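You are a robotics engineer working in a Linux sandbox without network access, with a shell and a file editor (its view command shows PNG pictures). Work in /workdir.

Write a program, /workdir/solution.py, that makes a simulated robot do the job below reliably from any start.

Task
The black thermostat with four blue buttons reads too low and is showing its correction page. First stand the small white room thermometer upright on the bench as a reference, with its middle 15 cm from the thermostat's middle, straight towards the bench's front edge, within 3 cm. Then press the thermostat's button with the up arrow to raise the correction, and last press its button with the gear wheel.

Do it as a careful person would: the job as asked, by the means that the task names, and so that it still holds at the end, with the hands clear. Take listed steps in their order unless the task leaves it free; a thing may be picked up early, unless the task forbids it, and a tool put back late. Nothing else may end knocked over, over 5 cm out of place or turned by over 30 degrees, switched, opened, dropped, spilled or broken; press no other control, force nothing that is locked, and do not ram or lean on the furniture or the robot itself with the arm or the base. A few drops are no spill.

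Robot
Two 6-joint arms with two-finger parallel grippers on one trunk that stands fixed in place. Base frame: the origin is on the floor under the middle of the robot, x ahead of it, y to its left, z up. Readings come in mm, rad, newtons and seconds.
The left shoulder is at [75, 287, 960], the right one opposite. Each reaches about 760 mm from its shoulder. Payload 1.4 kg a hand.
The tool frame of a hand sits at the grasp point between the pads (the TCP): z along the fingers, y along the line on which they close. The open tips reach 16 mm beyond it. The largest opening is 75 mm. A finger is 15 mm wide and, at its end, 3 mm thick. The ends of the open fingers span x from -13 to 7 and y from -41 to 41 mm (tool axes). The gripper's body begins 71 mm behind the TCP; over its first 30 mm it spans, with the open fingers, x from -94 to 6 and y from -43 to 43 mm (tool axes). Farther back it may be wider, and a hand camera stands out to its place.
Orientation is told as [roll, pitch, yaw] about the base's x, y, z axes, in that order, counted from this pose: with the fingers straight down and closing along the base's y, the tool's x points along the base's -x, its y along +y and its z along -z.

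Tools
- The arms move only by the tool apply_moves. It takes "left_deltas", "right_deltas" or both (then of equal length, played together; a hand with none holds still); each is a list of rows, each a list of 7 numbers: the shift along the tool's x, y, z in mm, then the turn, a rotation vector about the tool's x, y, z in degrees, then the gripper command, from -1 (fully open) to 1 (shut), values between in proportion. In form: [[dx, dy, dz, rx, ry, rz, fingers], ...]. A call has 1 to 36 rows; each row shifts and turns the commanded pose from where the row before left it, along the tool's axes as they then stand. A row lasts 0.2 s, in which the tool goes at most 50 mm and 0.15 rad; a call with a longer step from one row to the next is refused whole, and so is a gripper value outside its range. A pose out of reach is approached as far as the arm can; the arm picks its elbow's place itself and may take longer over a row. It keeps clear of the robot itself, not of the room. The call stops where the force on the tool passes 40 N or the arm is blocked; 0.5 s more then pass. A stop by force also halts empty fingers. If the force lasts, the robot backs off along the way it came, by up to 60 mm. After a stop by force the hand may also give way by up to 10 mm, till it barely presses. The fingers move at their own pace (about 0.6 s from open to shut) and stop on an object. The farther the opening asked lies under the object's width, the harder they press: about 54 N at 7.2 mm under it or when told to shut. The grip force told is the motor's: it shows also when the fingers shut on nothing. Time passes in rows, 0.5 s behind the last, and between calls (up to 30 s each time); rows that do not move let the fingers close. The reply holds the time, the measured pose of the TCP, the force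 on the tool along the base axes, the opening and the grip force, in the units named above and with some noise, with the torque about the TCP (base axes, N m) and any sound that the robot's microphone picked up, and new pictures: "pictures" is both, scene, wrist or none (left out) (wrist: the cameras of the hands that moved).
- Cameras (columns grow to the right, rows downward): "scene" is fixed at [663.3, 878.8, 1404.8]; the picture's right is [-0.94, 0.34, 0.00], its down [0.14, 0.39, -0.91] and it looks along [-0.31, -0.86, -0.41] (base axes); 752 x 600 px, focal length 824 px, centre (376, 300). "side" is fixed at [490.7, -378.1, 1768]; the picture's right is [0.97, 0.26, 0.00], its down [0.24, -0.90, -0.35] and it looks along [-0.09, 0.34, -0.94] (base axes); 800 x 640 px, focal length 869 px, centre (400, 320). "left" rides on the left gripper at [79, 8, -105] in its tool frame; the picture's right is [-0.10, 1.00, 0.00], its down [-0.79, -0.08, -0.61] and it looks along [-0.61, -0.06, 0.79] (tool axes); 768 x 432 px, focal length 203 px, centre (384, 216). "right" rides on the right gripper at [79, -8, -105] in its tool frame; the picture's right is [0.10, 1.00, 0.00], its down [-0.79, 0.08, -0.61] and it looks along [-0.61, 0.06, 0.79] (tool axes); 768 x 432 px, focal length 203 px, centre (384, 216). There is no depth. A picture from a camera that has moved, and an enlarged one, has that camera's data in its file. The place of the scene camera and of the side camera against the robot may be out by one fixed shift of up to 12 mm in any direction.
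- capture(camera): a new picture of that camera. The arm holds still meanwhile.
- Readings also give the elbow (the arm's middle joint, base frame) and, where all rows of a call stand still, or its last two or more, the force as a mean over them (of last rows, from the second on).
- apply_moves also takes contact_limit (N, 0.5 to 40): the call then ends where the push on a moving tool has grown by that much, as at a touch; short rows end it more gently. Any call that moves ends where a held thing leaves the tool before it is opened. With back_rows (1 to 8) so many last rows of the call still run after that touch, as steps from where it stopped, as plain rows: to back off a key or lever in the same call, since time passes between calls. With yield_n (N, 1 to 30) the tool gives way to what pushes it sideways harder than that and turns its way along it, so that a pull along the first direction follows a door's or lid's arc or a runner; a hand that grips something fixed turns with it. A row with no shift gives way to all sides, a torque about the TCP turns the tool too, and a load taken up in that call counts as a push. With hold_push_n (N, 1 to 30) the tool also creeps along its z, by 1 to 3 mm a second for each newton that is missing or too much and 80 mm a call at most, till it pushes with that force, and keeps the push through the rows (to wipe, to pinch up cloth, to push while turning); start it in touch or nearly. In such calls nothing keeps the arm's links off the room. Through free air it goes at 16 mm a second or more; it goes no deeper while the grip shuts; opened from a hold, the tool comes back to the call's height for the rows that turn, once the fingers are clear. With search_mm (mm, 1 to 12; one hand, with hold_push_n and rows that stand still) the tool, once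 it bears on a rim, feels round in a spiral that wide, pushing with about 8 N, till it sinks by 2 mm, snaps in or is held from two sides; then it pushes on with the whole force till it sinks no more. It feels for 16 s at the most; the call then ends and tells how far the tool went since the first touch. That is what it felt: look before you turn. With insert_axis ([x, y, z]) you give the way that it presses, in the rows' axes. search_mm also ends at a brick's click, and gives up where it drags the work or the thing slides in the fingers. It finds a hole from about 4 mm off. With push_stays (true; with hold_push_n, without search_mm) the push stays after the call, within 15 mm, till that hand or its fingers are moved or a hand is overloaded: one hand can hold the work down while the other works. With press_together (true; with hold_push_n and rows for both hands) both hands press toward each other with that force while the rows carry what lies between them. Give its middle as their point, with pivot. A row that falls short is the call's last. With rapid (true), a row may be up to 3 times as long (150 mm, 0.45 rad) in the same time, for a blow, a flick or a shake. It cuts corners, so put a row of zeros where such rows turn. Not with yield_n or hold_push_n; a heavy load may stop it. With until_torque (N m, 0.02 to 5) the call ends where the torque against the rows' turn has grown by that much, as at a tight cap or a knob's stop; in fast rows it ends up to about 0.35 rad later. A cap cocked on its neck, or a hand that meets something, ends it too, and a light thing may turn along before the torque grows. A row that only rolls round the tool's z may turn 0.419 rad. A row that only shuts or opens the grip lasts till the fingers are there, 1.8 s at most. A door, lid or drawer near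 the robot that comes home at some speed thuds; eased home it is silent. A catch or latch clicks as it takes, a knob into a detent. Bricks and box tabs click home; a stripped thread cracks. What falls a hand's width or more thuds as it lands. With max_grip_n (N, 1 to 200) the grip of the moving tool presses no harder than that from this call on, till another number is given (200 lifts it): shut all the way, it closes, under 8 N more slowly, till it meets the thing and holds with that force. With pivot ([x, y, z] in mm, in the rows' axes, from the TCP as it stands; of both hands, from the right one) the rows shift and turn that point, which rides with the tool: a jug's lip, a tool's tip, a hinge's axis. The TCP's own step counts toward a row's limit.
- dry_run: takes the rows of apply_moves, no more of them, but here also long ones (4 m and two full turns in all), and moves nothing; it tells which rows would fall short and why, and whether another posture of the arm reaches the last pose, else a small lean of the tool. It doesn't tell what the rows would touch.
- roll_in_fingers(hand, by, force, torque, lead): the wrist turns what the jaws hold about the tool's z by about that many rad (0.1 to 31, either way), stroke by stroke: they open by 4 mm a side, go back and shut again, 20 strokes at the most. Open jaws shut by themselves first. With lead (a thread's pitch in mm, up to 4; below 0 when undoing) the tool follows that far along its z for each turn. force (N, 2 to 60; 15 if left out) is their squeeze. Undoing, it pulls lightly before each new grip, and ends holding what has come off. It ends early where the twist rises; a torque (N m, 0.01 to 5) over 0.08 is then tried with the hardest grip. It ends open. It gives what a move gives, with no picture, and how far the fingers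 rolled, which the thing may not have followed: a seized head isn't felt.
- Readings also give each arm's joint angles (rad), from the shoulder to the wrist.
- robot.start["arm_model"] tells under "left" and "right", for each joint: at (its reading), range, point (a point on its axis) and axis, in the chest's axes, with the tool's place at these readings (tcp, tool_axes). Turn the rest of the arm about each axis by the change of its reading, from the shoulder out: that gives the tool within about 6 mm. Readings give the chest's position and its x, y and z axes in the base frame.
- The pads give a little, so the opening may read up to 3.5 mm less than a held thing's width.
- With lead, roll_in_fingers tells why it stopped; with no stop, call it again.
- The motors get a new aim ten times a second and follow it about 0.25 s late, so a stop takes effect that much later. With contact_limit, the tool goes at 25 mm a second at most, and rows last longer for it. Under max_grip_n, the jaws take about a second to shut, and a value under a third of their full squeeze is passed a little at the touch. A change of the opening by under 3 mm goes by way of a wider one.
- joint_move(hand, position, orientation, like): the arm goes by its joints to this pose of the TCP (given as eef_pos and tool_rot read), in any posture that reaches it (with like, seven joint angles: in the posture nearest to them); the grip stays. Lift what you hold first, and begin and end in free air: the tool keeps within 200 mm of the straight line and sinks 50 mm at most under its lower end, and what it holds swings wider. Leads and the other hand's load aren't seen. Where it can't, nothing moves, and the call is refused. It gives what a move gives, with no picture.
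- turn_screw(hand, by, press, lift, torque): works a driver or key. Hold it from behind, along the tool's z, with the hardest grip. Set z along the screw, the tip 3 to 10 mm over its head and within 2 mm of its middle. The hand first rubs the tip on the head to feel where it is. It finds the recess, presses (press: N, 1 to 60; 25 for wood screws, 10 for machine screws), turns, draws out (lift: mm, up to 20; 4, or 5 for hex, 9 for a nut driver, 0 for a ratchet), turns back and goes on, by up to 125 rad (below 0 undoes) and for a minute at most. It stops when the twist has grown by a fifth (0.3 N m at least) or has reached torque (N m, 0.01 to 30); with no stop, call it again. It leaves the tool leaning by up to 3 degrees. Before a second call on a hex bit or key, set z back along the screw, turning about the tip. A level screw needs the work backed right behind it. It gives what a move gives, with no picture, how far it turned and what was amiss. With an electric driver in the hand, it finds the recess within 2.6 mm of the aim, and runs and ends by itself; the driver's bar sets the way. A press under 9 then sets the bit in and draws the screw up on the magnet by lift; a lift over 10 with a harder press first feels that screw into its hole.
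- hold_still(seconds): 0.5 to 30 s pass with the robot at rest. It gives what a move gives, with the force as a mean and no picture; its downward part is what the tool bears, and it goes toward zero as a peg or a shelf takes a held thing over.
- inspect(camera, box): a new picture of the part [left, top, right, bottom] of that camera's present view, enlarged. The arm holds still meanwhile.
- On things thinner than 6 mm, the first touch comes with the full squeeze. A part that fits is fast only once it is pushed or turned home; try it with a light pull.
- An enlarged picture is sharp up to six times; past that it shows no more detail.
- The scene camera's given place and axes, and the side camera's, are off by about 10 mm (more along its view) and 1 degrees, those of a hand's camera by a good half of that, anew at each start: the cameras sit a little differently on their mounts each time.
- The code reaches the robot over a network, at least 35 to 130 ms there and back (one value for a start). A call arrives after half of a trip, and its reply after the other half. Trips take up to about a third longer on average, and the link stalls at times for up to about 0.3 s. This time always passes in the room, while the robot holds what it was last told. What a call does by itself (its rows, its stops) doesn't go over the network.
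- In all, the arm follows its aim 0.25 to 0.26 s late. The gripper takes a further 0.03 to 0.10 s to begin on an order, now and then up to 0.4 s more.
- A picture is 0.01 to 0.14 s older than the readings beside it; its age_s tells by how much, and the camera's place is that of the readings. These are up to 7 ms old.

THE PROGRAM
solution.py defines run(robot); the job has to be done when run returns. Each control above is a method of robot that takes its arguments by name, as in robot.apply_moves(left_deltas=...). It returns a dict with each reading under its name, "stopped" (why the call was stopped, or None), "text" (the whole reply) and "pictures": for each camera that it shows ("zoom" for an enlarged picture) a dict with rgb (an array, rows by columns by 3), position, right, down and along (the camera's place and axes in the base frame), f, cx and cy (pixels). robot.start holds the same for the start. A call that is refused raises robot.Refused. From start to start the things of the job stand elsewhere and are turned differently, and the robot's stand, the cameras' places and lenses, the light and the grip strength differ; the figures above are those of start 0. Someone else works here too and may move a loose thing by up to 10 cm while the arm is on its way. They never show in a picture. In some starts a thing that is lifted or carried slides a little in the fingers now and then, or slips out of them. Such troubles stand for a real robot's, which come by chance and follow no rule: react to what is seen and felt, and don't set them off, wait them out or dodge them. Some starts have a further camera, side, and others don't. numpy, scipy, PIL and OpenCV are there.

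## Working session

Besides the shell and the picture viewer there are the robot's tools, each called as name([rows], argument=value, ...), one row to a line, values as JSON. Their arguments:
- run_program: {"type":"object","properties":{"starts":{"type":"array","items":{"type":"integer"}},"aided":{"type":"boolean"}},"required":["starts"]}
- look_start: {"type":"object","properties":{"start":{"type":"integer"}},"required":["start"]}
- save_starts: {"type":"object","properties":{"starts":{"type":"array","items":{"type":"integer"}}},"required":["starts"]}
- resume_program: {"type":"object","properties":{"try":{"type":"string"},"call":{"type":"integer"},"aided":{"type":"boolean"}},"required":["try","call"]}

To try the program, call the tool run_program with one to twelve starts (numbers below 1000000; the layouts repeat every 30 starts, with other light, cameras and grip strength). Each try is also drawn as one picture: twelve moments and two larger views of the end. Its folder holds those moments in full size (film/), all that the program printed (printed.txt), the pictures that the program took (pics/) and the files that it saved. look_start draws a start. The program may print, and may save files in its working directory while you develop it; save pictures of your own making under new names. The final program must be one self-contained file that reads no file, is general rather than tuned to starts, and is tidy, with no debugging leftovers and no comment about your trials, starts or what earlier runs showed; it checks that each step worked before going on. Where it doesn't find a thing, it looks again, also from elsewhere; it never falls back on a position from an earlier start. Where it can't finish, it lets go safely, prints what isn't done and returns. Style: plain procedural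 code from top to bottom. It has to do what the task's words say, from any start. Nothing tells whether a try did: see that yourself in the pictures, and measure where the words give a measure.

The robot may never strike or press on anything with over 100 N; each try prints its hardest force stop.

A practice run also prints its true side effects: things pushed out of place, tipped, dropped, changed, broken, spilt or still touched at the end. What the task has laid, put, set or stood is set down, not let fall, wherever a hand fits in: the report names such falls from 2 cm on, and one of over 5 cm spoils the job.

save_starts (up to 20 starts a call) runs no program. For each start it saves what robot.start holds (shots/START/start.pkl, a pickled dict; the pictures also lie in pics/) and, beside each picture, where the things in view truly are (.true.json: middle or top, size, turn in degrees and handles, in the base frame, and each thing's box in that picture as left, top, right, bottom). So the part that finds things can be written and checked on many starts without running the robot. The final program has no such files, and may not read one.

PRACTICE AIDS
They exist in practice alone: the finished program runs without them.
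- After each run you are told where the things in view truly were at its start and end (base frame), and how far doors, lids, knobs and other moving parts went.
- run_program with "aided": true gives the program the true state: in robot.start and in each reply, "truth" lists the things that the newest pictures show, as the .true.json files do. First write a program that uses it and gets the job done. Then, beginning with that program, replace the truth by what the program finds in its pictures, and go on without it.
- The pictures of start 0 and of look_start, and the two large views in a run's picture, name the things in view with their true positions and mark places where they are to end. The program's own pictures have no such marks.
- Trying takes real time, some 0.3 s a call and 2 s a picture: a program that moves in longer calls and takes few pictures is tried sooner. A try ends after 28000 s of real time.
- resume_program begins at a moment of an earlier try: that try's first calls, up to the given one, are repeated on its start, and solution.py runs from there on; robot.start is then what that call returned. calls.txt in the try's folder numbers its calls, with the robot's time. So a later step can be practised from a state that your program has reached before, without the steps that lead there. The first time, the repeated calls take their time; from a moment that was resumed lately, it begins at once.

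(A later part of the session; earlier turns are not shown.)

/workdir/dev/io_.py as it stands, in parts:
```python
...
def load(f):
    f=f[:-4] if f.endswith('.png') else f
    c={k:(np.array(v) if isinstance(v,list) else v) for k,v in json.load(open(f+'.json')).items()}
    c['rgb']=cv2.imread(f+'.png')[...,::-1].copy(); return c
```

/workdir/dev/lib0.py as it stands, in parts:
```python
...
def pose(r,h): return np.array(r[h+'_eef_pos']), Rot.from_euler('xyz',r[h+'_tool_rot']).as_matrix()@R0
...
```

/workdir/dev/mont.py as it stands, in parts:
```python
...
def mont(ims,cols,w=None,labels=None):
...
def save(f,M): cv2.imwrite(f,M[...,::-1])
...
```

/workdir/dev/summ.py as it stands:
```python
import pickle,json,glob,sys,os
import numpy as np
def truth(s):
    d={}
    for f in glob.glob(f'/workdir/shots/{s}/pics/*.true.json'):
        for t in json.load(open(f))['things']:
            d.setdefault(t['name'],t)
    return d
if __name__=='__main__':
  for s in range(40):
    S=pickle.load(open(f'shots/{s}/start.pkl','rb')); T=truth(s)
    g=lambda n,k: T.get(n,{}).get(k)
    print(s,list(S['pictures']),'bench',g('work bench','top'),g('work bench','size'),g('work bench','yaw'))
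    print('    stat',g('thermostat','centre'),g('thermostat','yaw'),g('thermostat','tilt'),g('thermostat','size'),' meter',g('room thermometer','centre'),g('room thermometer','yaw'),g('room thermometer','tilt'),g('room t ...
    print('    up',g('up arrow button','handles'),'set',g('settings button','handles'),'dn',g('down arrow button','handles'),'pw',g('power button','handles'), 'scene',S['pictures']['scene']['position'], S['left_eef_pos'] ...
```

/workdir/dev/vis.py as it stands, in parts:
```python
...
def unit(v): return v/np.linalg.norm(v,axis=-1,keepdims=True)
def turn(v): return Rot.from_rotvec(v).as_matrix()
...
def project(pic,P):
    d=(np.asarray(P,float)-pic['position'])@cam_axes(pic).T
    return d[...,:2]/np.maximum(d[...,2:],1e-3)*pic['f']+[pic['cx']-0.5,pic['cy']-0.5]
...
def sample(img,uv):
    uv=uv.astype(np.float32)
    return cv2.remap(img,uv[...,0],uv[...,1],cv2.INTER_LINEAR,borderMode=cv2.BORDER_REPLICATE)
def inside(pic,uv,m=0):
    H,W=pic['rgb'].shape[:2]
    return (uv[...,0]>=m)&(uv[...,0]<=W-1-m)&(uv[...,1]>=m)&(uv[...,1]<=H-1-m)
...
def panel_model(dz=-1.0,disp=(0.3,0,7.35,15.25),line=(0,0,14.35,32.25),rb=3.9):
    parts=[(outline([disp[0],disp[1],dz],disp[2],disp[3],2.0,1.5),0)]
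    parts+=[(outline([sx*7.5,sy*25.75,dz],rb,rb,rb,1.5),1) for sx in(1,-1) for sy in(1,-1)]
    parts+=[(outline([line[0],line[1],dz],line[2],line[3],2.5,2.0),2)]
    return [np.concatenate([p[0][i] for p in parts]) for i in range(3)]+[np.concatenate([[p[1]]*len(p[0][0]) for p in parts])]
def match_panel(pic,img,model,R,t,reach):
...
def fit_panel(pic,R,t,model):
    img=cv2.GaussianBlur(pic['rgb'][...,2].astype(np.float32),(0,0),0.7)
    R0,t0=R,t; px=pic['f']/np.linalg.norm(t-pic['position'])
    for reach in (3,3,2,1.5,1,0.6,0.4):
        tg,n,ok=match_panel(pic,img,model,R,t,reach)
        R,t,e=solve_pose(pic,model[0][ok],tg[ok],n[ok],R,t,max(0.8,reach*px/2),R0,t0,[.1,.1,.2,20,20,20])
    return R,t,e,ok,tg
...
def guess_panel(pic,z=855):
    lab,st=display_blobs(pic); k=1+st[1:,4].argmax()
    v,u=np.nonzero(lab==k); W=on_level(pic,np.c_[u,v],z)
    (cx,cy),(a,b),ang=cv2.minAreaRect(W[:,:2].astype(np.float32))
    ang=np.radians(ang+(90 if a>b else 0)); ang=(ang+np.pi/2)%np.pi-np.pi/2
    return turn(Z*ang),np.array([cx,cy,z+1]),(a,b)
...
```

View /workdir/dev/v.png

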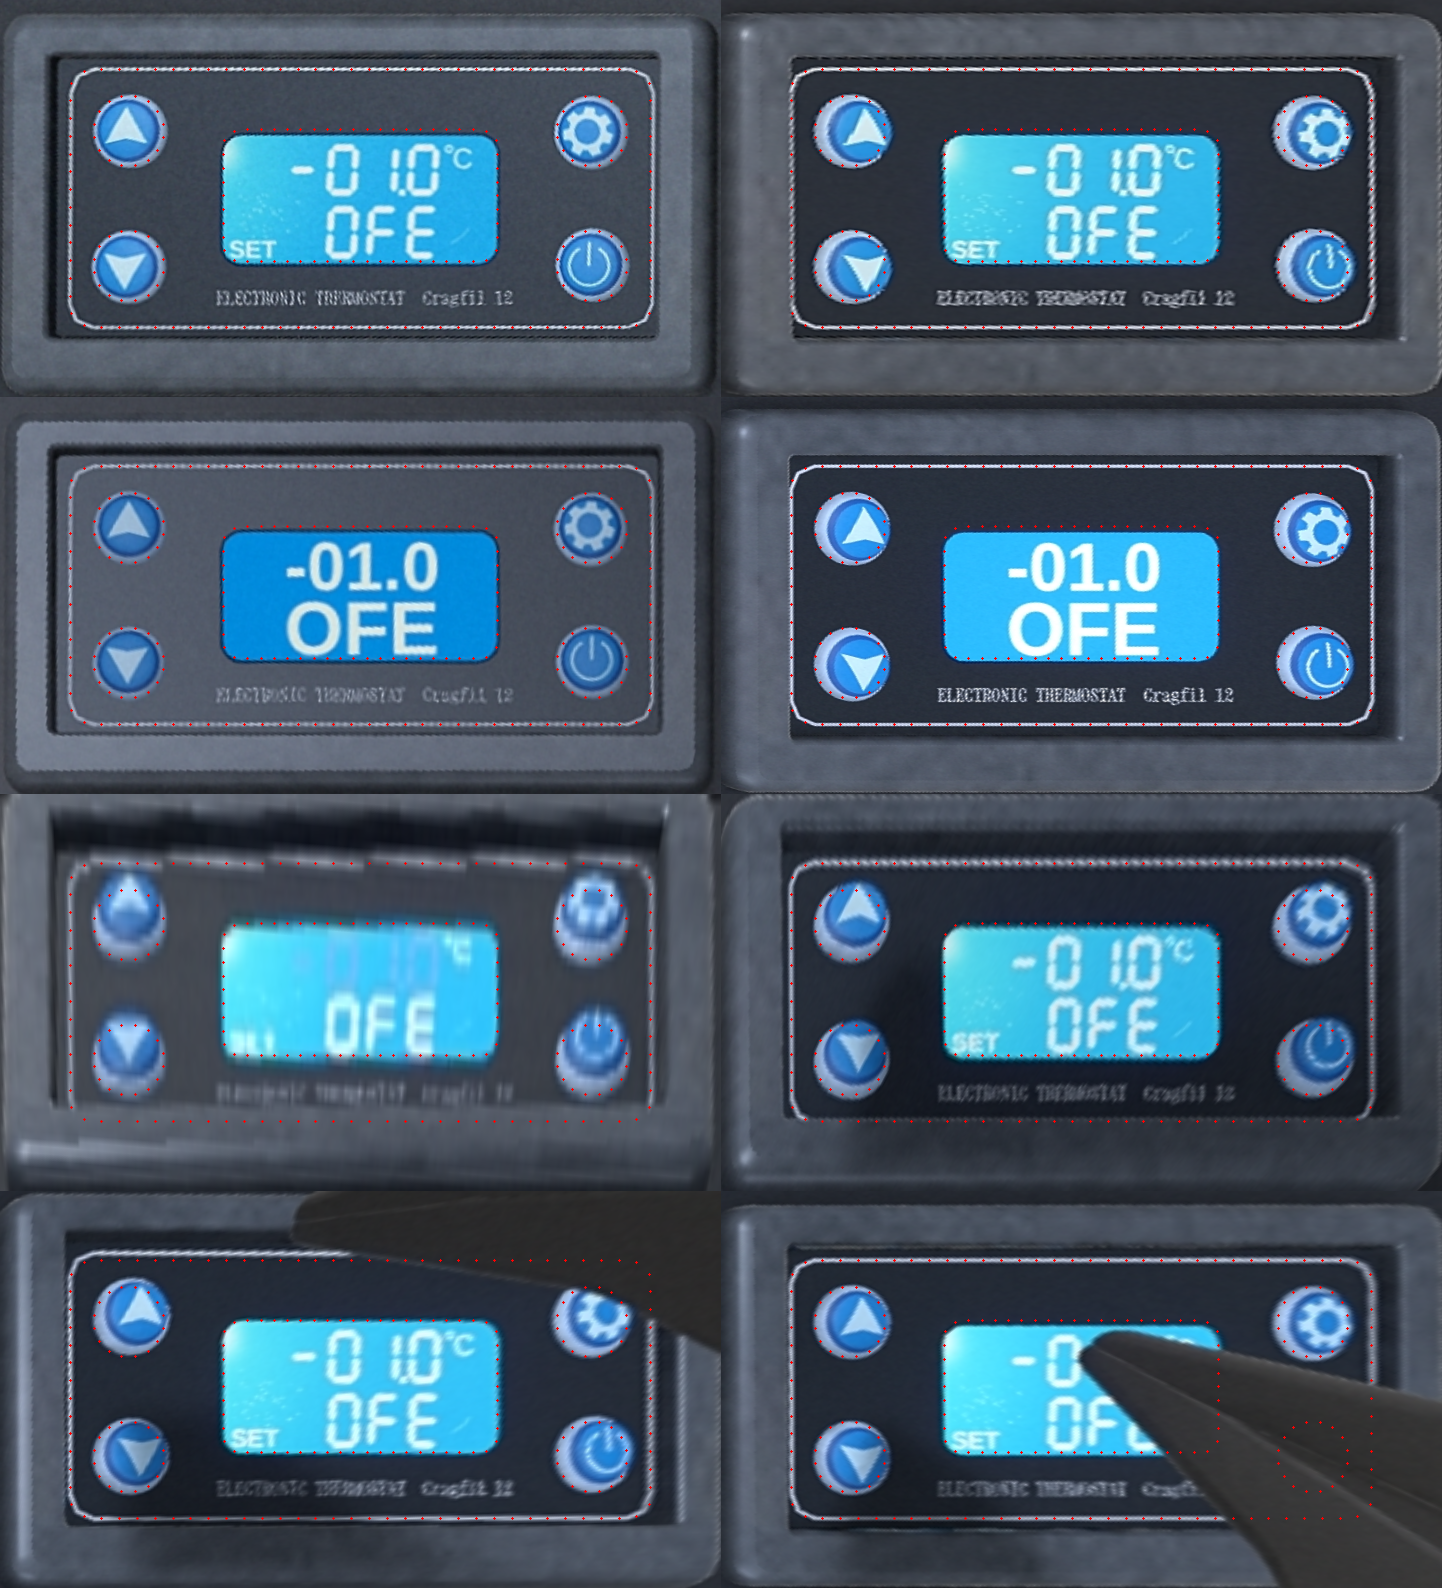

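```bash
cd /workdir; cat > dev/t2.py <<'E'
import sys; sys.path.insert(0,'/workdir/dev')
from vis import *; from io_ import *; from mont import *
from scipy.optimize import least_squares
fs=['003_start0/pics/001','003_start0/pics/003','004_start28/pics/001','004_start28/pics/003','004_start28/pics/013','004_start28/pics/021','004_start28/pics/028']
M=panel_model(disp=(-0.1,0,7.2,15.3)); D=[]
for f in fs:
    c=load('runs/'+f+'_zoom'); R,t,sz=guess_panel(c)
    R,t,e,ok,tg=fit_panel(c,R,t,M)
    img=cv2.GaussianBlur(c['rgb'][...,2].astype(np.float32),(0,0),0.7)
    tg,n,ok=match_panel(c,img,M,R,t,0.4)
    v=R.T@unit(c['position']-t)
    ok&=(M[3]!=1)|(M[2]@v>-0.25)
    D.append((c,R,t,tg,n,ok))
P,T,N,k=M
def res(x):
    Q=P.copy()
    Q[k==0]+=[x[0],x[1],x[2]]+N[k==0]*[x[3],x[4],0]
    Q[k==2]+=[x[5],x[6],x[7]]+N[k==2]*[x[8],x[9],0]
    Q[k==1]+=N[k==1]*x[10]+np.sign(P[k==1])*[x[11],0,0]
    o=[]
    for i,(c,R,t,tg,n,ok) in enumerate(D):
        y=x[12+6*i:18+6*i]
        o.append(((tg-project(c,Q@(turn(y[:3]/30)@R).T+t+y[3:]))*n).sum(1)[ok])
    return np.concatenate(o)
s=least_squares(res,np.zeros(12+6*len(D)),loss='cauchy',f_scale=0.5,diff_step=None,x_scale=1)
print(s.x[:12].round(2),np.median(abs(s.fun)))
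c=load('runs/004_start28/pics/007_zoom'); a=c['rgb'][60:160,40:160]; b=c['rgb'][40:140,500:620]
c=load('runs/003_start0/pics/011_zoom'); d=c['rgb'][120:220,340:460]
c=load('runs/003_start0/pics/012_zoom'); e=c['rgb'][350:450,230:350]
c=load('runs/004_start28/pics/029_zoom'); f=c['rgb'][250:350,470:590]
c=load('runs/004_start28/pics/014_zoom'); g=c['rgb'][230:380,400:580]
save('dev/v.png',mont([(255*(i/255.)**0.6).astype(np.uint8) for i in(a,b,d,e,f,g)],3,480))
E
python3 dev/t2.py
```

```text
[ 0.06  0.02  0.    0.07  0.03  0.12 -0.14 -0.05  0.2   0.24  0.18  0.11] 0.1282712226141315
```

View /workdir/dev/v.png

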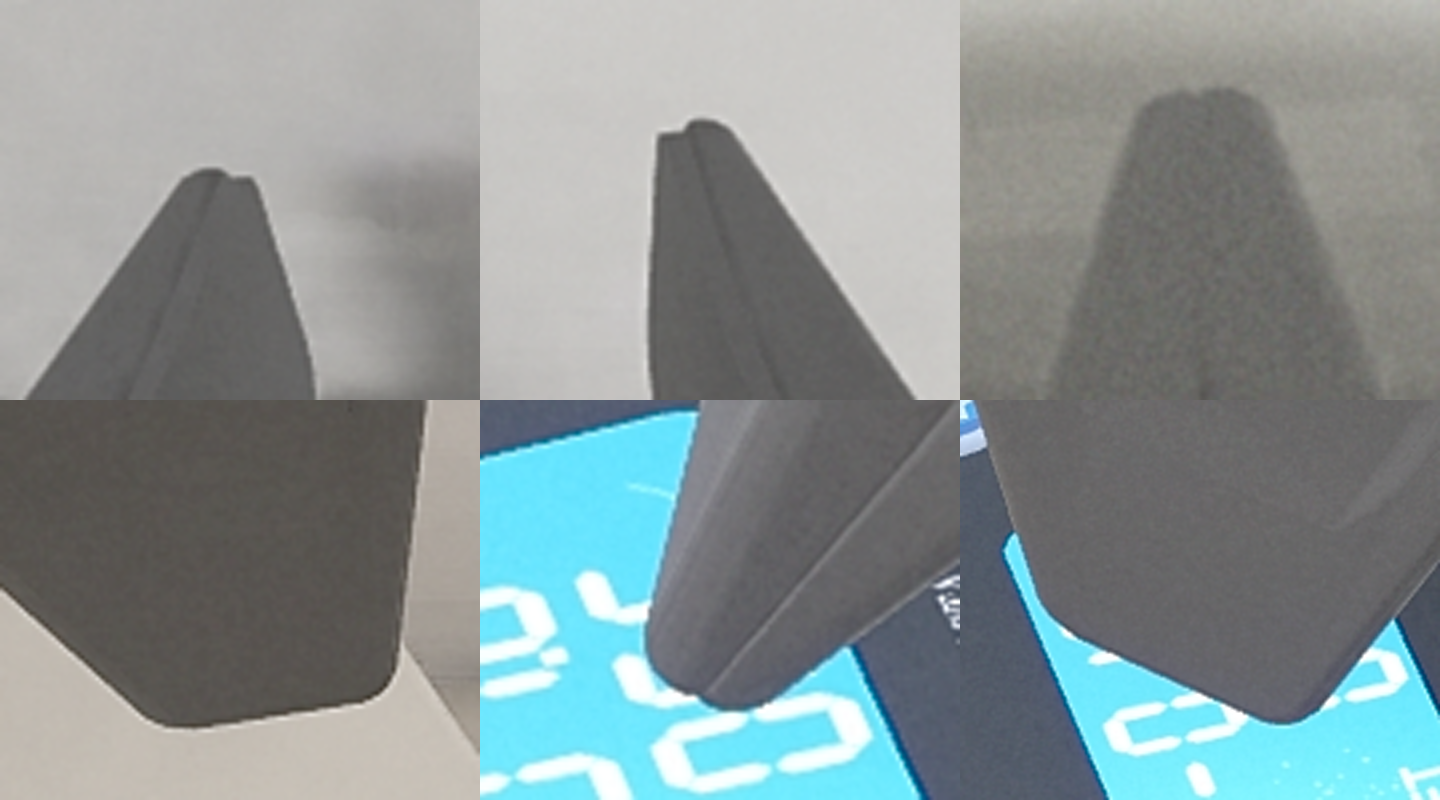

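```bash
cd /workdir; cat >> dev/vis.py <<'E'

def meter_candidates(pic,bench,box=(250,850,-550,450),count=6):
    xs,ys=np.arange(box[0],box[1],2.),np.arange(box[2],box[3],2.)
    G=np.stack([*np.meshgrid(xs,ys),np.full((len(ys),len(xs)),bench+59.5)],-1)
    uv=project(pic,G); im=np.log(sample(pic['rgb'].astype(np.float32),uv)+10)
    grey=im.mean(2); 
    tint=im-grey[...,None]; lit=grey>np.percentile(grey,70); tint-=np.median(tint[lit],0)
    colour=np.linalg.norm(tint,axis=2)
    around=cv2.resize(cv2.medianBlur((cv2.resize(grey,None,fx=.25,fy=.25,interpolation=cv2.INTER_AREA)*40).astype(np.uint8),17),grey.shape[::-1]).astype(np.float32)/40
    u,v=np.meshgrid(np.arange(-17,18)*2.,np.arange(-17,18)*2.)
    best=np.full(grey.shape,-9.,np.float32); yaw=np.zeros(grey.shape)
    for a in np.radians(np.arange(0,180,10)):
        x,y=u*np.cos(a)+v*np.sin(a),v*np.cos(a)-u*np.sin(a)
        def mean(img,m): return cv2.filter2D(img,-1,(m/m.sum()).astype(np.float32))
        key=(abs(x)<8.5)&(abs(y)<4.5); ends=[(abs(x-s)<6.5)&(abs(y)<6.5) for s in(-23,23)]; both=ends[0]|ends[1]
        w=np.minimum(mean(grey,ends[0]),mean(grey,ends[1]))
        spread=np.sqrt(np.maximum(mean(grey**2,both)-mean(grey,both)**2,0))
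        s=np.minimum(w-mean(grey,key),0.4)+np.minimum(w-around,0.25)-2*spread-2*mean(colour,both)
        s=np.minimum(s,2*(w-mean(grey,key)))
        yaw[s>best]=a; best=np.maximum(best,s)
    best[~inside(pic,uv,4)]=-9
    out=[]
    for _ in range(count):
        j,i=np.unravel_index(best.argmax(),best.shape)
        out.append((float(best[j,i]),np.array([xs[i],ys[j],bench]),yaw[j,i]))
        best[max(j-15,0):j+16,max(i-15,0):i+16]=-9
    return out
E
cat > dev/t3.py <<'E'
import sys,pickle,time; sys.path.insert(0,'/workdir/dev')
from vis import *; from summ import truth
for s in range(40):
    S=pickle.load(open(f'shots/{s}/start.pkl','rb')); m=truth(s)['room thermometer']; o=f'{s:2d}'
    for cam in('side','scene','left','right'):
        C=meter_candidates(S['pictures'][cam],800.)
        k=[i for i,c in enumerate(C) if np.linalg.norm(c[1][:2]-m['centre'][:2])<(70 if cam!='side' else 45)]
        f=[c[0] for i,c in enumerate(C) if i not in k[:1]][0]
        o+=f' | {cam} '+(f'#{k[0]} {C[k[0]][0]:.2f} d{np.linalg.norm(C[k[0]][1][:2]-m["centre"][:2]):3.0f} y{(np.degrees(C[k[0]][2])-m["yaw"]+90)%180-90:4.0f}' if k else '--                ')+f' f{f:.2f}'
    print(o)
E
time python3 dev/t3.py
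```

```text
 0 | side #0 0.59 d  6 y   1 f0.41 | scene #0 0.55 d 35 y   1 f0.43 | left --                 f0.61 | right --                 f0.61
 1 | side #2 0.56 d 17 y  -2 f0.57 | scene #0 0.57 d 21 y  -2 f0.43 | left --                 f0.61 | right --                 f0.59
 2 | side #1 0.56 d 19 y   4 f0.57 | scene #1 0.50 d 65 y  34 f0.58 | left --                 f0.63 | right #4 0.51 d 23 y   4 f0.60
 3 | side #1 0.55 d 13 y  -5 f0.59 | scene #0 0.57 d 21 y  -5 f0.44 | left #5 0.53 d 16 y  -5 f0.60 | right #4 0.49 d 56 y   5 f0.53
 4 | side --                 f0.62 | scene #1 0.55 d 17 y   3 f0.58 | left --                 f0.54 | right --                 f0.59
 5 | side #0 0.57 d 16 y   1 f0.44 | scene #0 0.50 d 45 y   1 f0.45 | left --                 f0.62 | right #0 0.60 d 61 y -79 f0.52
 6 | side #2 0.57 d  8 y  -5 f0.62 | scene #3 0.46 d 38 y  -5 f0.63 | left --                 f0.62 | right --                 f0.59
 7 | side #2 0.58 d 10 y  -1 f0.61 | scene #0 0.58 d 23 y  -1 f0.43 | left --                 f0.60 | right --                 f0.57
 8 | side #2 0.56 d  8 y  -1 f0.58 | scene #1 0.55 d 19 y  -1 f0.59 | left #3 0.48 d  7 y  -1 f0.58 | right --                 f0.55
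 9 | side --                 f0.62 | scene #2 0.57 d 27 y   2 f0.60 | left --                 f0.60 | right #3 0.46 d 26 y   2 f0.54
10 | side #3 0.56 d  9 y   2 f0.60 | scene #4 0.56 d 13 y   2 f0.61 | left #5 0.57 d 33 y   2 f0.62 | right --                 f0.58
11 | side --                 f0.54 | scene --                 f0.57 | left --                 f0.56 | right --                 f0.55
12 | side #0 0.57 d  8 y  -2 f0.54 | scene #1 0.56 d 26 y  -2 f0.58 | left #2 0.48 d 67 y -22 f0.54 | right #3 0.54 d 24 y   8 f0.59
13 | side #0 0.52 d  7 y   0 f0.43 | scene --                 f0.56 | left --                 f0.62 | right --                 f0.63
14 | side --                 f0.62 | scene #0 0.56 d 19 y  -2 f0.47 | left --                 f0.59 | right #4 0.46 d 50 y -32 f0.62
15 | side #0 0.52 d  8 y  -4 f0.45 | scene #0 0.56 d 30 y   6 f0.41 | left --                 f0.55 | right --                 f0.62
16 | side #1 0.52 d  8 y   1 f0.59 | scene #1 0.52 d 42 y   1 f0.61 | left #3 0.50 d 11 y  51 f0.57 | right --                 f0.59
17 | side --                 f0.60 | scene --                 f0.63 | left --                 f0.52 | right --                 f0.60
18 | side #1 0.48 d  4 y   3 f0.51 | scene #2 0.55 d 21 y   3 f0.56 | left --                 f0.61 | right --                 f0.60
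19 | side --                 f0.57 | scene #4 0.41 d 34 y  -1 f0.59 | left --                 f0.60 | right #1 0.56 d 44 y  79 f0.61
20 | side #3 0.50 d 14 y  -2 f0.61 | scene #3 0.53 d 28 y  -2 f0.60 | left --                 f0.57 | right #5 0.44 d 19 y  -2 f0.60
21 | side #3 0.49 d 12 y  -2 f0.55 | scene #0 0.50 d 40 y  -2 f0.45 | left --                 f0.60 | right --                 f0.57
22 | side --                 f0.59 | scene #0 0.55 d  6 y   0 f0.45 | left --                 f0.59 | right #2 0.52 d 30 y   0 f0.53
23 | side #1 0.53 d 23 y   4 f0.58 | scene #0 0.56 d 16 y   4 f0.46 | left --                 f0.50 | right #2 0.50 d 24 y  14 f0.56
24 | side --                 f0.57 | scene #0 0.58 d 31 y   3 f0.48 | left #2 0.57 d 13 y   3 f0.59 | right --                 f0.61
25 | side #1 0.51 d 17 y  -1 f0.53 | scene #1 0.55 d  1 y  -1 f0.60 | left --                 f0.61 | right --                 f0.60
26 | side #1 0.55 d  6 y  -2 f0.62 | scene --                 f0.63 | left --                 f0.60 | right --                 f0.58
27 | side --                 f0.61 | scene #0 0.55 d 46 y   1 f0.54 | left --                 f0.61 | right --                 f0.56
28 | side --                 f0.62 | scene #1 0.57 d 16 y  -1 f0.61 | left #4 0.55 d 16 y  -1 f0.63 | right #3 0.57 d 40 y  29 f0.61
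29 | side #0 0.60 d 10 y  -3 f0.52 | scene #0 0.57 d 48 y  -3 f0.44 | left --                 f0.58 | right --                 f0.57
30 | side #3 0.56 d 14 y   1 f0.62 | scene #0 0.55 d 29 y   1 f0.42 | left --                 f0.63 | right --                 f0.62
31 | side --                 f0.47 | scene #0 0.51 d 10 y  -2 f0.43 | left --                 f0.59 | right --                 f0.61
32 | side #0 0.55 d 13 y   4 f0.50 | scene #0 0.46 d 29 y   4 f0.46 | left #1 0.56 d 10 y   4 f0.58 | right --                 f0.58
33 | side --                 f0.62 | scene #0 0.56 d 14 y  -5 f0.44 | left #2 0.57 d 25 y  -5 f0.62 | right #2 0.52 d 12 y  -5 f0.58
34 | side #1 0.55 d 23 y   3 f0.55 | scene #1 0.57 d 44 y   3 f0.59 | left --                 f0.59 | right #4 0.53 d 61 y -47 f0.58
35 | side #1 0.53 d 14 y   1 f0.54 | scene #1 0.56 d 56 y   1 f0.59 | left --                 f0.58 | right --                 f0.55
36 | side #1 0.54 d 16 y  -5 f0.61 | scene #3 0.53 d 56 y  -5 f0.61 | left --                 f0.60 | right --                 f0.58
37 | side #1 0.56 d  6 y  -1 f0.57 | scene #1 0.54 d  9 y  -1 f0.58 | left --                 f0.61 | right #2 0.49 d 17 y  19 f0.59
38 | side #0 0.57 d 19 y  -1 f0.57 | scene --                 f0.56 | left #1 0.59 d 32 y  -1 f0.59 | right --                 f0.60
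39 | side --                 f0.60 | scene --                 f0.59 | left #5 0.45 d 13 y   2 f0.51 | right #3 0.48 d 23 y   2 f0.59
real	2m45.452s
user	2m44.085s
sys	0m0.566s
```

```bash
cd /workdir; mkdir -p src; cat > src/10_geom.py <<'E'
# ---------------------------------------------------------------- geometry

def unit(v):
    return v / np.maximum(np.linalg.norm(v, axis=-1, keepdims=True), 1e-12)


def turn(rotvec):
    return Rotation.from_rotvec(rotvec).as_matrix()


def turn_between(a, b):
    """The rotation vector, in the base frame, that takes orientation a to b."""
    return Rotation.from_matrix(b @ np.swapaxes(a, -1, -2)).as_rotvec()


def levelling(up):
    """The smallest rotation that makes the direction `up` vertical."""
    axis = np.cross(up, Z)
    return turn(unit(axis) * np.arctan2(np.linalg.norm(axis), up[2]))


def flat(v):
    return np.asarray(v, float) * [1, 1, 0]


def corners(xs, ys, zs):
    return np.array(list(itertools.product(xs, ys, zs)), float)


def grid(*axes):
    """All combinations of the given angles (degrees), one array (rad) for each."""
    return [np.radians(g.ravel()) for g in np.meshgrid(*axes, indexing="ij")]


def hand_parts(width):
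    """The hand as convex point sets in the tool frame: two fingers, then the body."""
    fingers = []
    for side in (-1, 1):
        inner = side * width / 2
        fingers.append(np.vstack([
            corners((-10, 4), (inner, inner + side * 2.5), (16,)),
            corners((-52, 6), (inner, inner + side * 11), (-26,)),
            corners((-94, 7), (inner, inner + side * 30), (-62,))]))
    return fingers + [corners((-94, 7), (-50, 50), (-62, -101))]


def hand_points(width):
    """Points on the hand and its camera, for clearance checks. The fingertips come first."""
    left, right, body = hand_parts(width)
    camera = corners((67, 91), (-20, 20), (-117, -93))
    ribs = [(f[i] + f[i + 4]) / 2 for f in (left, right) for i in range(8)]
    edges = [(a + b) / 2 for a, b in itertools.combinations(body, 2)]
    return np.vstack([left[:4], right[:4], left[4:], right[4:], ribs, body, edges, camera])


def placed(points, pos, rot):
    """Tool-frame points in the base frame, for one pose or many."""
    return np.asarray(pos)[..., None, :] + points @ np.swapaxes(rot, -1, -2)


def gap_to_box(points, pose, low, high):
    """The least distance from each set of points to a box that is given in a thing's frame."""
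    local = (points - pose.pos) @ pose.rot
    return np.linalg.norm(local - np.clip(local, low, high), axis=-1).min(-1)


# ---------------------------------------------------------------- kinematics

def arm_model(start, hand):
    given = start["arm_model"][hand]
    chest, axes = np.array(start["chest position"]), np.array(start["chest axes"])
    return SimpleNamespace(
        at=np.array(given["at"])[JOINTS],
        limits=np.array(given["range"])[JOINTS],
        points=chest + np.array(given["point"])[JOINTS] @ axes,
        axes=unit(np.array(given["axis"])[JOINTS] @ axes),
        tcp=chest + np.array(given["tcp"]) @ axes,
        rot=Rotation.from_matrix((np.array(given["tool_axes"]) @ axes).T).as_matrix())


def forward(arm, angles):
    """Tool positions and orientations, and the joints' points and axes, for rows of angles."""
    rot = np.tile(np.eye(3), (len(angles), 1, 1))
    shift = np.zeros((len(angles), 3))
    points, axes = [], []
    for i, (point, axis) in enumerate(zip(arm.points, arm.axes)):
        points.append(rot @ point + shift)
        axes.append(rot @ axis)
        rot = rot @ turn(np.outer(angles[:, i] - arm.at[i], axis))
        shift = points[-1] - rot @ point
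    return rot @ arm.tcp + shift, rot @ arm.rot, np.stack(points, 1), np.stack(axes, 1)


def inverse(arm, pos, rot):
    """Joint angles for many tool poses, and the room (rad) left to the nearest joint limit."""
    pos, rot = np.reshape(pos, (-1, 3)), np.reshape(rot, (-1, 3, 3))
    low, high = arm.limits.T.copy()
    low[2] = STRAIGHT_ELBOW
    bearing = [np.arctan2(*(p - arm.points[0]).T[1::-1]) for p in (pos, arm.points[3])]
    angles = np.tile([0.0, 0.7, 1.3, 0.7, np.pi / 2, 0.0], (len(pos), 1))
    angles[:, 0] = arm.at[0] + (bearing[0] - bearing[1]) * arm.axes[0, 2]
    for _ in range(25):
        now, now_rot, points, axes = forward(arm, angles)
        error = np.hstack([(pos - now) / 200, turn_between(now_rot, rot)])
        jacobian = np.concatenate([np.cross(axes, now[:, None] - points) / 200, axes], 2)
        normal = jacobian @ jacobian.transpose(0, 2, 1) + 1e-3 * np.eye(6)
        step = np.linalg.solve(normal, jacobian @ error[..., None])[..., 0]
        step /= np.maximum(1, np.abs(step).max(1, keepdims=True) / 0.4)
        angles = np.clip(angles + step, low, high)
    room = np.minimum(angles - low, high - angles).min(1)
    return angles, np.where(np.linalg.norm(error, axis=1) < 5e-3, room, -1.0)
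E
cat > src/00_head.py <<'E'
import itertools
from types import SimpleNamespace

import cv2
import numpy as np
from scipy.ndimage import gaussian_filter1d
from scipy.spatial.transform import Rotation

X, Y, Z = np.eye(3)
HANDS = ("left", "right")
TOOL_DOWN = np.diag([-1.0, 1.0, -1.0])
JOINTS = [0, 1, 3, 4, 5, 6]
STRAIGHT_ELBOW = 0.55
E
cat > dev/t4.py <<'E'
import sys,pickle,time; sys.path.insert(0,'/workdir/dev')
exec(open('src/00_head.py').read()); exec(open('src/10_geom.py').read())
from summ import truth
S=pickle.load(open('shots/0/start.pkl','rb')); arms={h:arm_model(S,h) for h in HANDS}
ST={5:[661,0,828],13:[684,79,830]}
for s in range(30):
    T=truth(s); m=T['room thermometer']; st=np.array(T['thermostat']['centre'] if 'thermostat' in T else ST[s])
    t0=time.time(); o=f'{s:2d} '
    Rm=turn(Z*np.radians(m['yaw'])); pm=np.array(m['centre'])+Rm@[0,-6,5]; goal=np.array([st[0]-150,st[1],834])
    for h in HANDS:
        fl,th,ph=grid([0,180],np.arange(-40,51,10),[0,-8,8])
        G=turn(np.outer(fl,Z))@turn(np.outer(th,-Y))@TOOL_DOWN
        R=Rm@turn(np.outer(ph,X))@G
        r1=np.minimum(inverse(arms[h],np.tile(pm,(len(R),1)),R)[1],inverse(arms[h],pm+Z*25-R[:,:,2]*45,R)[1])
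        th2,ya=grid(np.arange(-40,51,10),np.arange(-180,180,10))
        R2=turn(np.outer(ya,Z))@turn(np.outer(th2,-Y))@TOOL_DOWN
        r2=np.minimum(inverse(arms[h],np.tile(goal,(len(R2),1)),R2)[1],inverse(arms[h],goal+Z*25-R2[:,:,2]*45,R2)[1]).reshape(10,-1).max(1)
        room=np.minimum(r1.reshape(2,10,3),r2[None,:,None]).ravel()
        cost=np.where(room>0.15,abs(th)+3*abs(ph),99); k=cost.argmin()
        o+=f'| {h} '+(f'th {np.degrees(th[k]):3.0f} lean {np.degrees(ph[k]):2.0f} room {room[k]:.2f}' if cost[k]<99 else f'none pick {r1.max():5.2f} put {r2.max():5.2f}')
    for b,dy in (('up',25),('gear',-27)):
        p=st+[9,dy,28]; best=(-9,)
        for h in HANDS:
            az,pi,ro=grid(np.arange(-40,41,10),np.arange(15,66,5),np.arange(-110,111,10))
            az=az+np.arctan2(*(p-arms[h].points[0])[1::-1])
            R=turn(np.outer(az,Z))@turn(np.outer(pi,-Y))@TOOL_DOWN@turn(np.outer(ro,Z))
            d=-R[:,2,:]; el=np.degrees(np.arcsin((121*d[:,2]-74*d[:,0])/142)); ok=(d[:,0]>0.25)&(el>15)
            R,d,el=R[ok],d[ok],el[ok]; tcp=p-R@[4,0,16]
            room=np.minimum(inverse(arms[h],tcp,R)[1],inverse(arms[h],tcp+Z*30,R)[1])
            k=np.where(room>0.2,el,-9).argmax()
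            if room[k]>0.2 and el[k]>best[0]: best=(el[k].round(),h,d[k].round(2),np.degrees(ro[ok][k]).round())
        o+=f'| {b} '+' '.join(map(str,best))
    print(o)
E
time python3 dev/t4.py
```

```text
 0 | left none pick -1.00 put  1.02| right th  20 lean  0 room 0.33| up 42.0 left [ 0.26 -0.22  0.94] 40.0| gear 39.0 left [ 0.27 -0.32  0.91] 50.0
 1 | left th  20 lean  0 room 0.20| right th  30 lean  0 room 0.35| up 37.0 left [ 0.25 -0.43  0.87] 60.0| gear 33.0 left [0.29 0.5  0.82] -60.0
 2 | left th  20 lean  0 room 0.64| right th -30 lean  0 room 0.16| up 39.0 left [ 0.27 -0.32  0.91] 50.0| gear 37.0 left [ 0.25 -0.43  0.87] 60.0
 3 | left th  40 lean  0 room 0.34| right th  30 lean  0 room 0.40| up 39.0 left [ 0.27 -0.32  0.91] 50.0| gear 37.0 left [ 0.25 -0.43  0.87] 60.0
 4 | left none pick -1.00 put  1.20| right th  40 lean  0 room 0.61| up 33.0 left [ 0.29 -0.5   0.82] 60.0| gear 29.0 left [ 0.32 -0.56  0.77] 60.0
 5 | left none pick -1.00 put  1.20| right th  20 lean  0 room 0.19| up 25.0 left [ 0.35 -0.61  0.71] 60.0| gear 25.0 right [ 0.35 -0.61  0.71] 60.0
 6 | left none pick -1.00 put  1.08| right th  30 lean  0 room 0.20| up 39.0 left [ 0.27 -0.32  0.91] 50.0| gear 37.0 left [ 0.25 -0.43  0.87] 60.0
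 7 | left th  40 lean  0 room 0.36| right th  30 lean  0 room 0.32| up 33.0 left [ 0.29 -0.5   0.82] 60.0| gear 29.0 left [0.32 0.56 0.77] -60.0
 8 | left th  40 lean  0 room 0.39| right th  30 lean  0 room 0.60| up 42.0 left [ 0.26 -0.22  0.94] 40.0| gear 42.0 left [ 0.26 -0.22  0.94] 40.0
 9 | left th  40 lean  0 room 0.20| right th  40 lean  0 room 0.42| up 44.0 left [ 0.25 -0.04  0.97] 10.0| gear 42.0 left [ 0.26 -0.22  0.94] 40.0
10 | left none pick -1.00 put  1.08| right th  30 lean  0 room 0.15| up 39.0 left [ 0.27 -0.32  0.91] 50.0| gear 37.0 left [ 0.25 -0.43  0.87] 60.0
11 | left th  30 lean  0 room 0.37| right none pick  0.64 put -1.00| up 29.0 left [ 0.32 -0.56  0.77] 60.0| gear 29.0 left [ 0.32 -0.56  0.77] 60.0
12 | left th  30 lean  0 room 0.21| right th  50 lean  0 room 0.46| up 37.0 left [ 0.25 -0.43  0.87] 60.0| gear 33.0 left [ 0.29 -0.5   0.82] 60.0
13 | left th  50 lean  0 room 0.58| right th  40 lean  0 room 0.35| up 25.0 left [ 0.35 -0.61  0.71] 60.0| gear 24.0 left [ 0.26 -0.72  0.64] 70.0
14 | left th  20 lean  0 room 0.19| right th  50 lean  0 room 0.20| up 39.0 left [ 0.27 -0.32  0.91] 50.0| gear 39.0 left [ 0.27 -0.32  0.91] 50.0
15 | left th  50 lean  0 room 0.30| right th  50 lean  0 room 0.55| up 37.0 left [ 0.25 -0.43  0.87] 60.0| gear 33.0 left [0.29 0.5  0.82] -60.0
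16 | left none pick -1.00 put  1.18| right th  40 lean  0 room 0.38| up 25.0 left [0.35 0.61 0.71] -60.0| gear 25.0 left [ 0.35 -0.61  0.71] 60.0
17 | left th  20 lean  0 room 0.37| right th  50 lean -8 room 0.30| up 37.0 left [ 0.25 -0.43  0.87] 60.0| gear 37.0 left [0.25 0.43 0.87] -60.0
18 | left th  50 lean -8 room 0.15| right th  40 lean  0 room 0.41| up 33.0 left [ 0.29 -0.5   0.82] 60.0| gear 33.0 left [ 0.29 -0.5   0.82] 60.0
19 | left none pick -1.00 put  1.23| right th  30 lean  0 room 0.48| up 29.0 left [ 0.32 -0.56  0.77] 60.0| gear 29.0 left [ 0.32 -0.56  0.77] 60.0
20 | left none pick  0.03 put  1.04| right th  30 lean  0 room 0.48| up 39.0 left [ 0.27 -0.32  0.91] 50.0| gear 39.0 left [ 0.27 -0.32  0.91] 50.0
21 | left th  10 lean  0 room 0.40| right th  40 lean  0 room 0.39| up 39.0 left [ 0.27 -0.32  0.91] 50.0| gear 37.0 left [ 0.25 -0.43  0.87] 60.0
22 | left th  10 lean  0 room 0.38| right th  30 lean  0 room 0.23| up 42.0 left [ 0.26 -0.22  0.94] 40.0| gear 42.0 left [ 0.26 -0.22  0.94] 40.0
23 | left th  50 lean  0 room 0.55| right none pick  0.05 put  0.06| up 33.0 left [ 0.29 -0.5   0.82] 60.0| gear 29.0 left [ 0.32 -0.56  0.77] 60.0
24 | left th  40 lean  0 room 0.47| right th   0 lean  0 room 0.32| up 42.0 left [ 0.26 -0.22  0.94] 40.0| gear 42.0 right [ 0.26 -0.22  0.94] 40.0
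25 | left th  30 lean  0 room 0.22| right th  40 lean  0 room 0.57| up 37.0 left [ 0.25 -0.43  0.87] 60.0| gear 33.0 left [0.29 0.5  0.82] -60.0
26 | left th  30 lean  0 room 0.57| right th  40 lean  0 room 0.55| up 39.0 left [ 0.27 -0.32  0.91] 50.0| gear 37.0 left [0.25 0.43 0.87] -60.0
27 | left th   0 lean  0 room 0.18| right th  20 lean  0 room 0.46| up 42.0 left [ 0.26 -0.22  0.94] 40.0| gear 39.0 left [ 0.27 -0.32  0.91] 50.0
28 | left th  50 lean  0 room 0.45| right th  20 lean  0 room 0.21| up 39.0 left [ 0.27 -0.32  0.91] 50.0| gear 37.0 left [0.25 0.43 0.87] -60.0
29 | left th  50 lean  0 room 0.18| right th  50 lean  0 room 0.52| up 29.0 left [ 0.32 -0.56  0.77] 60.0| gear 25.0 left [ 0.35 -0.61  0.71] 60.0
real	0m22.340s
user	0m21.889s
sys	0m0.311s
```

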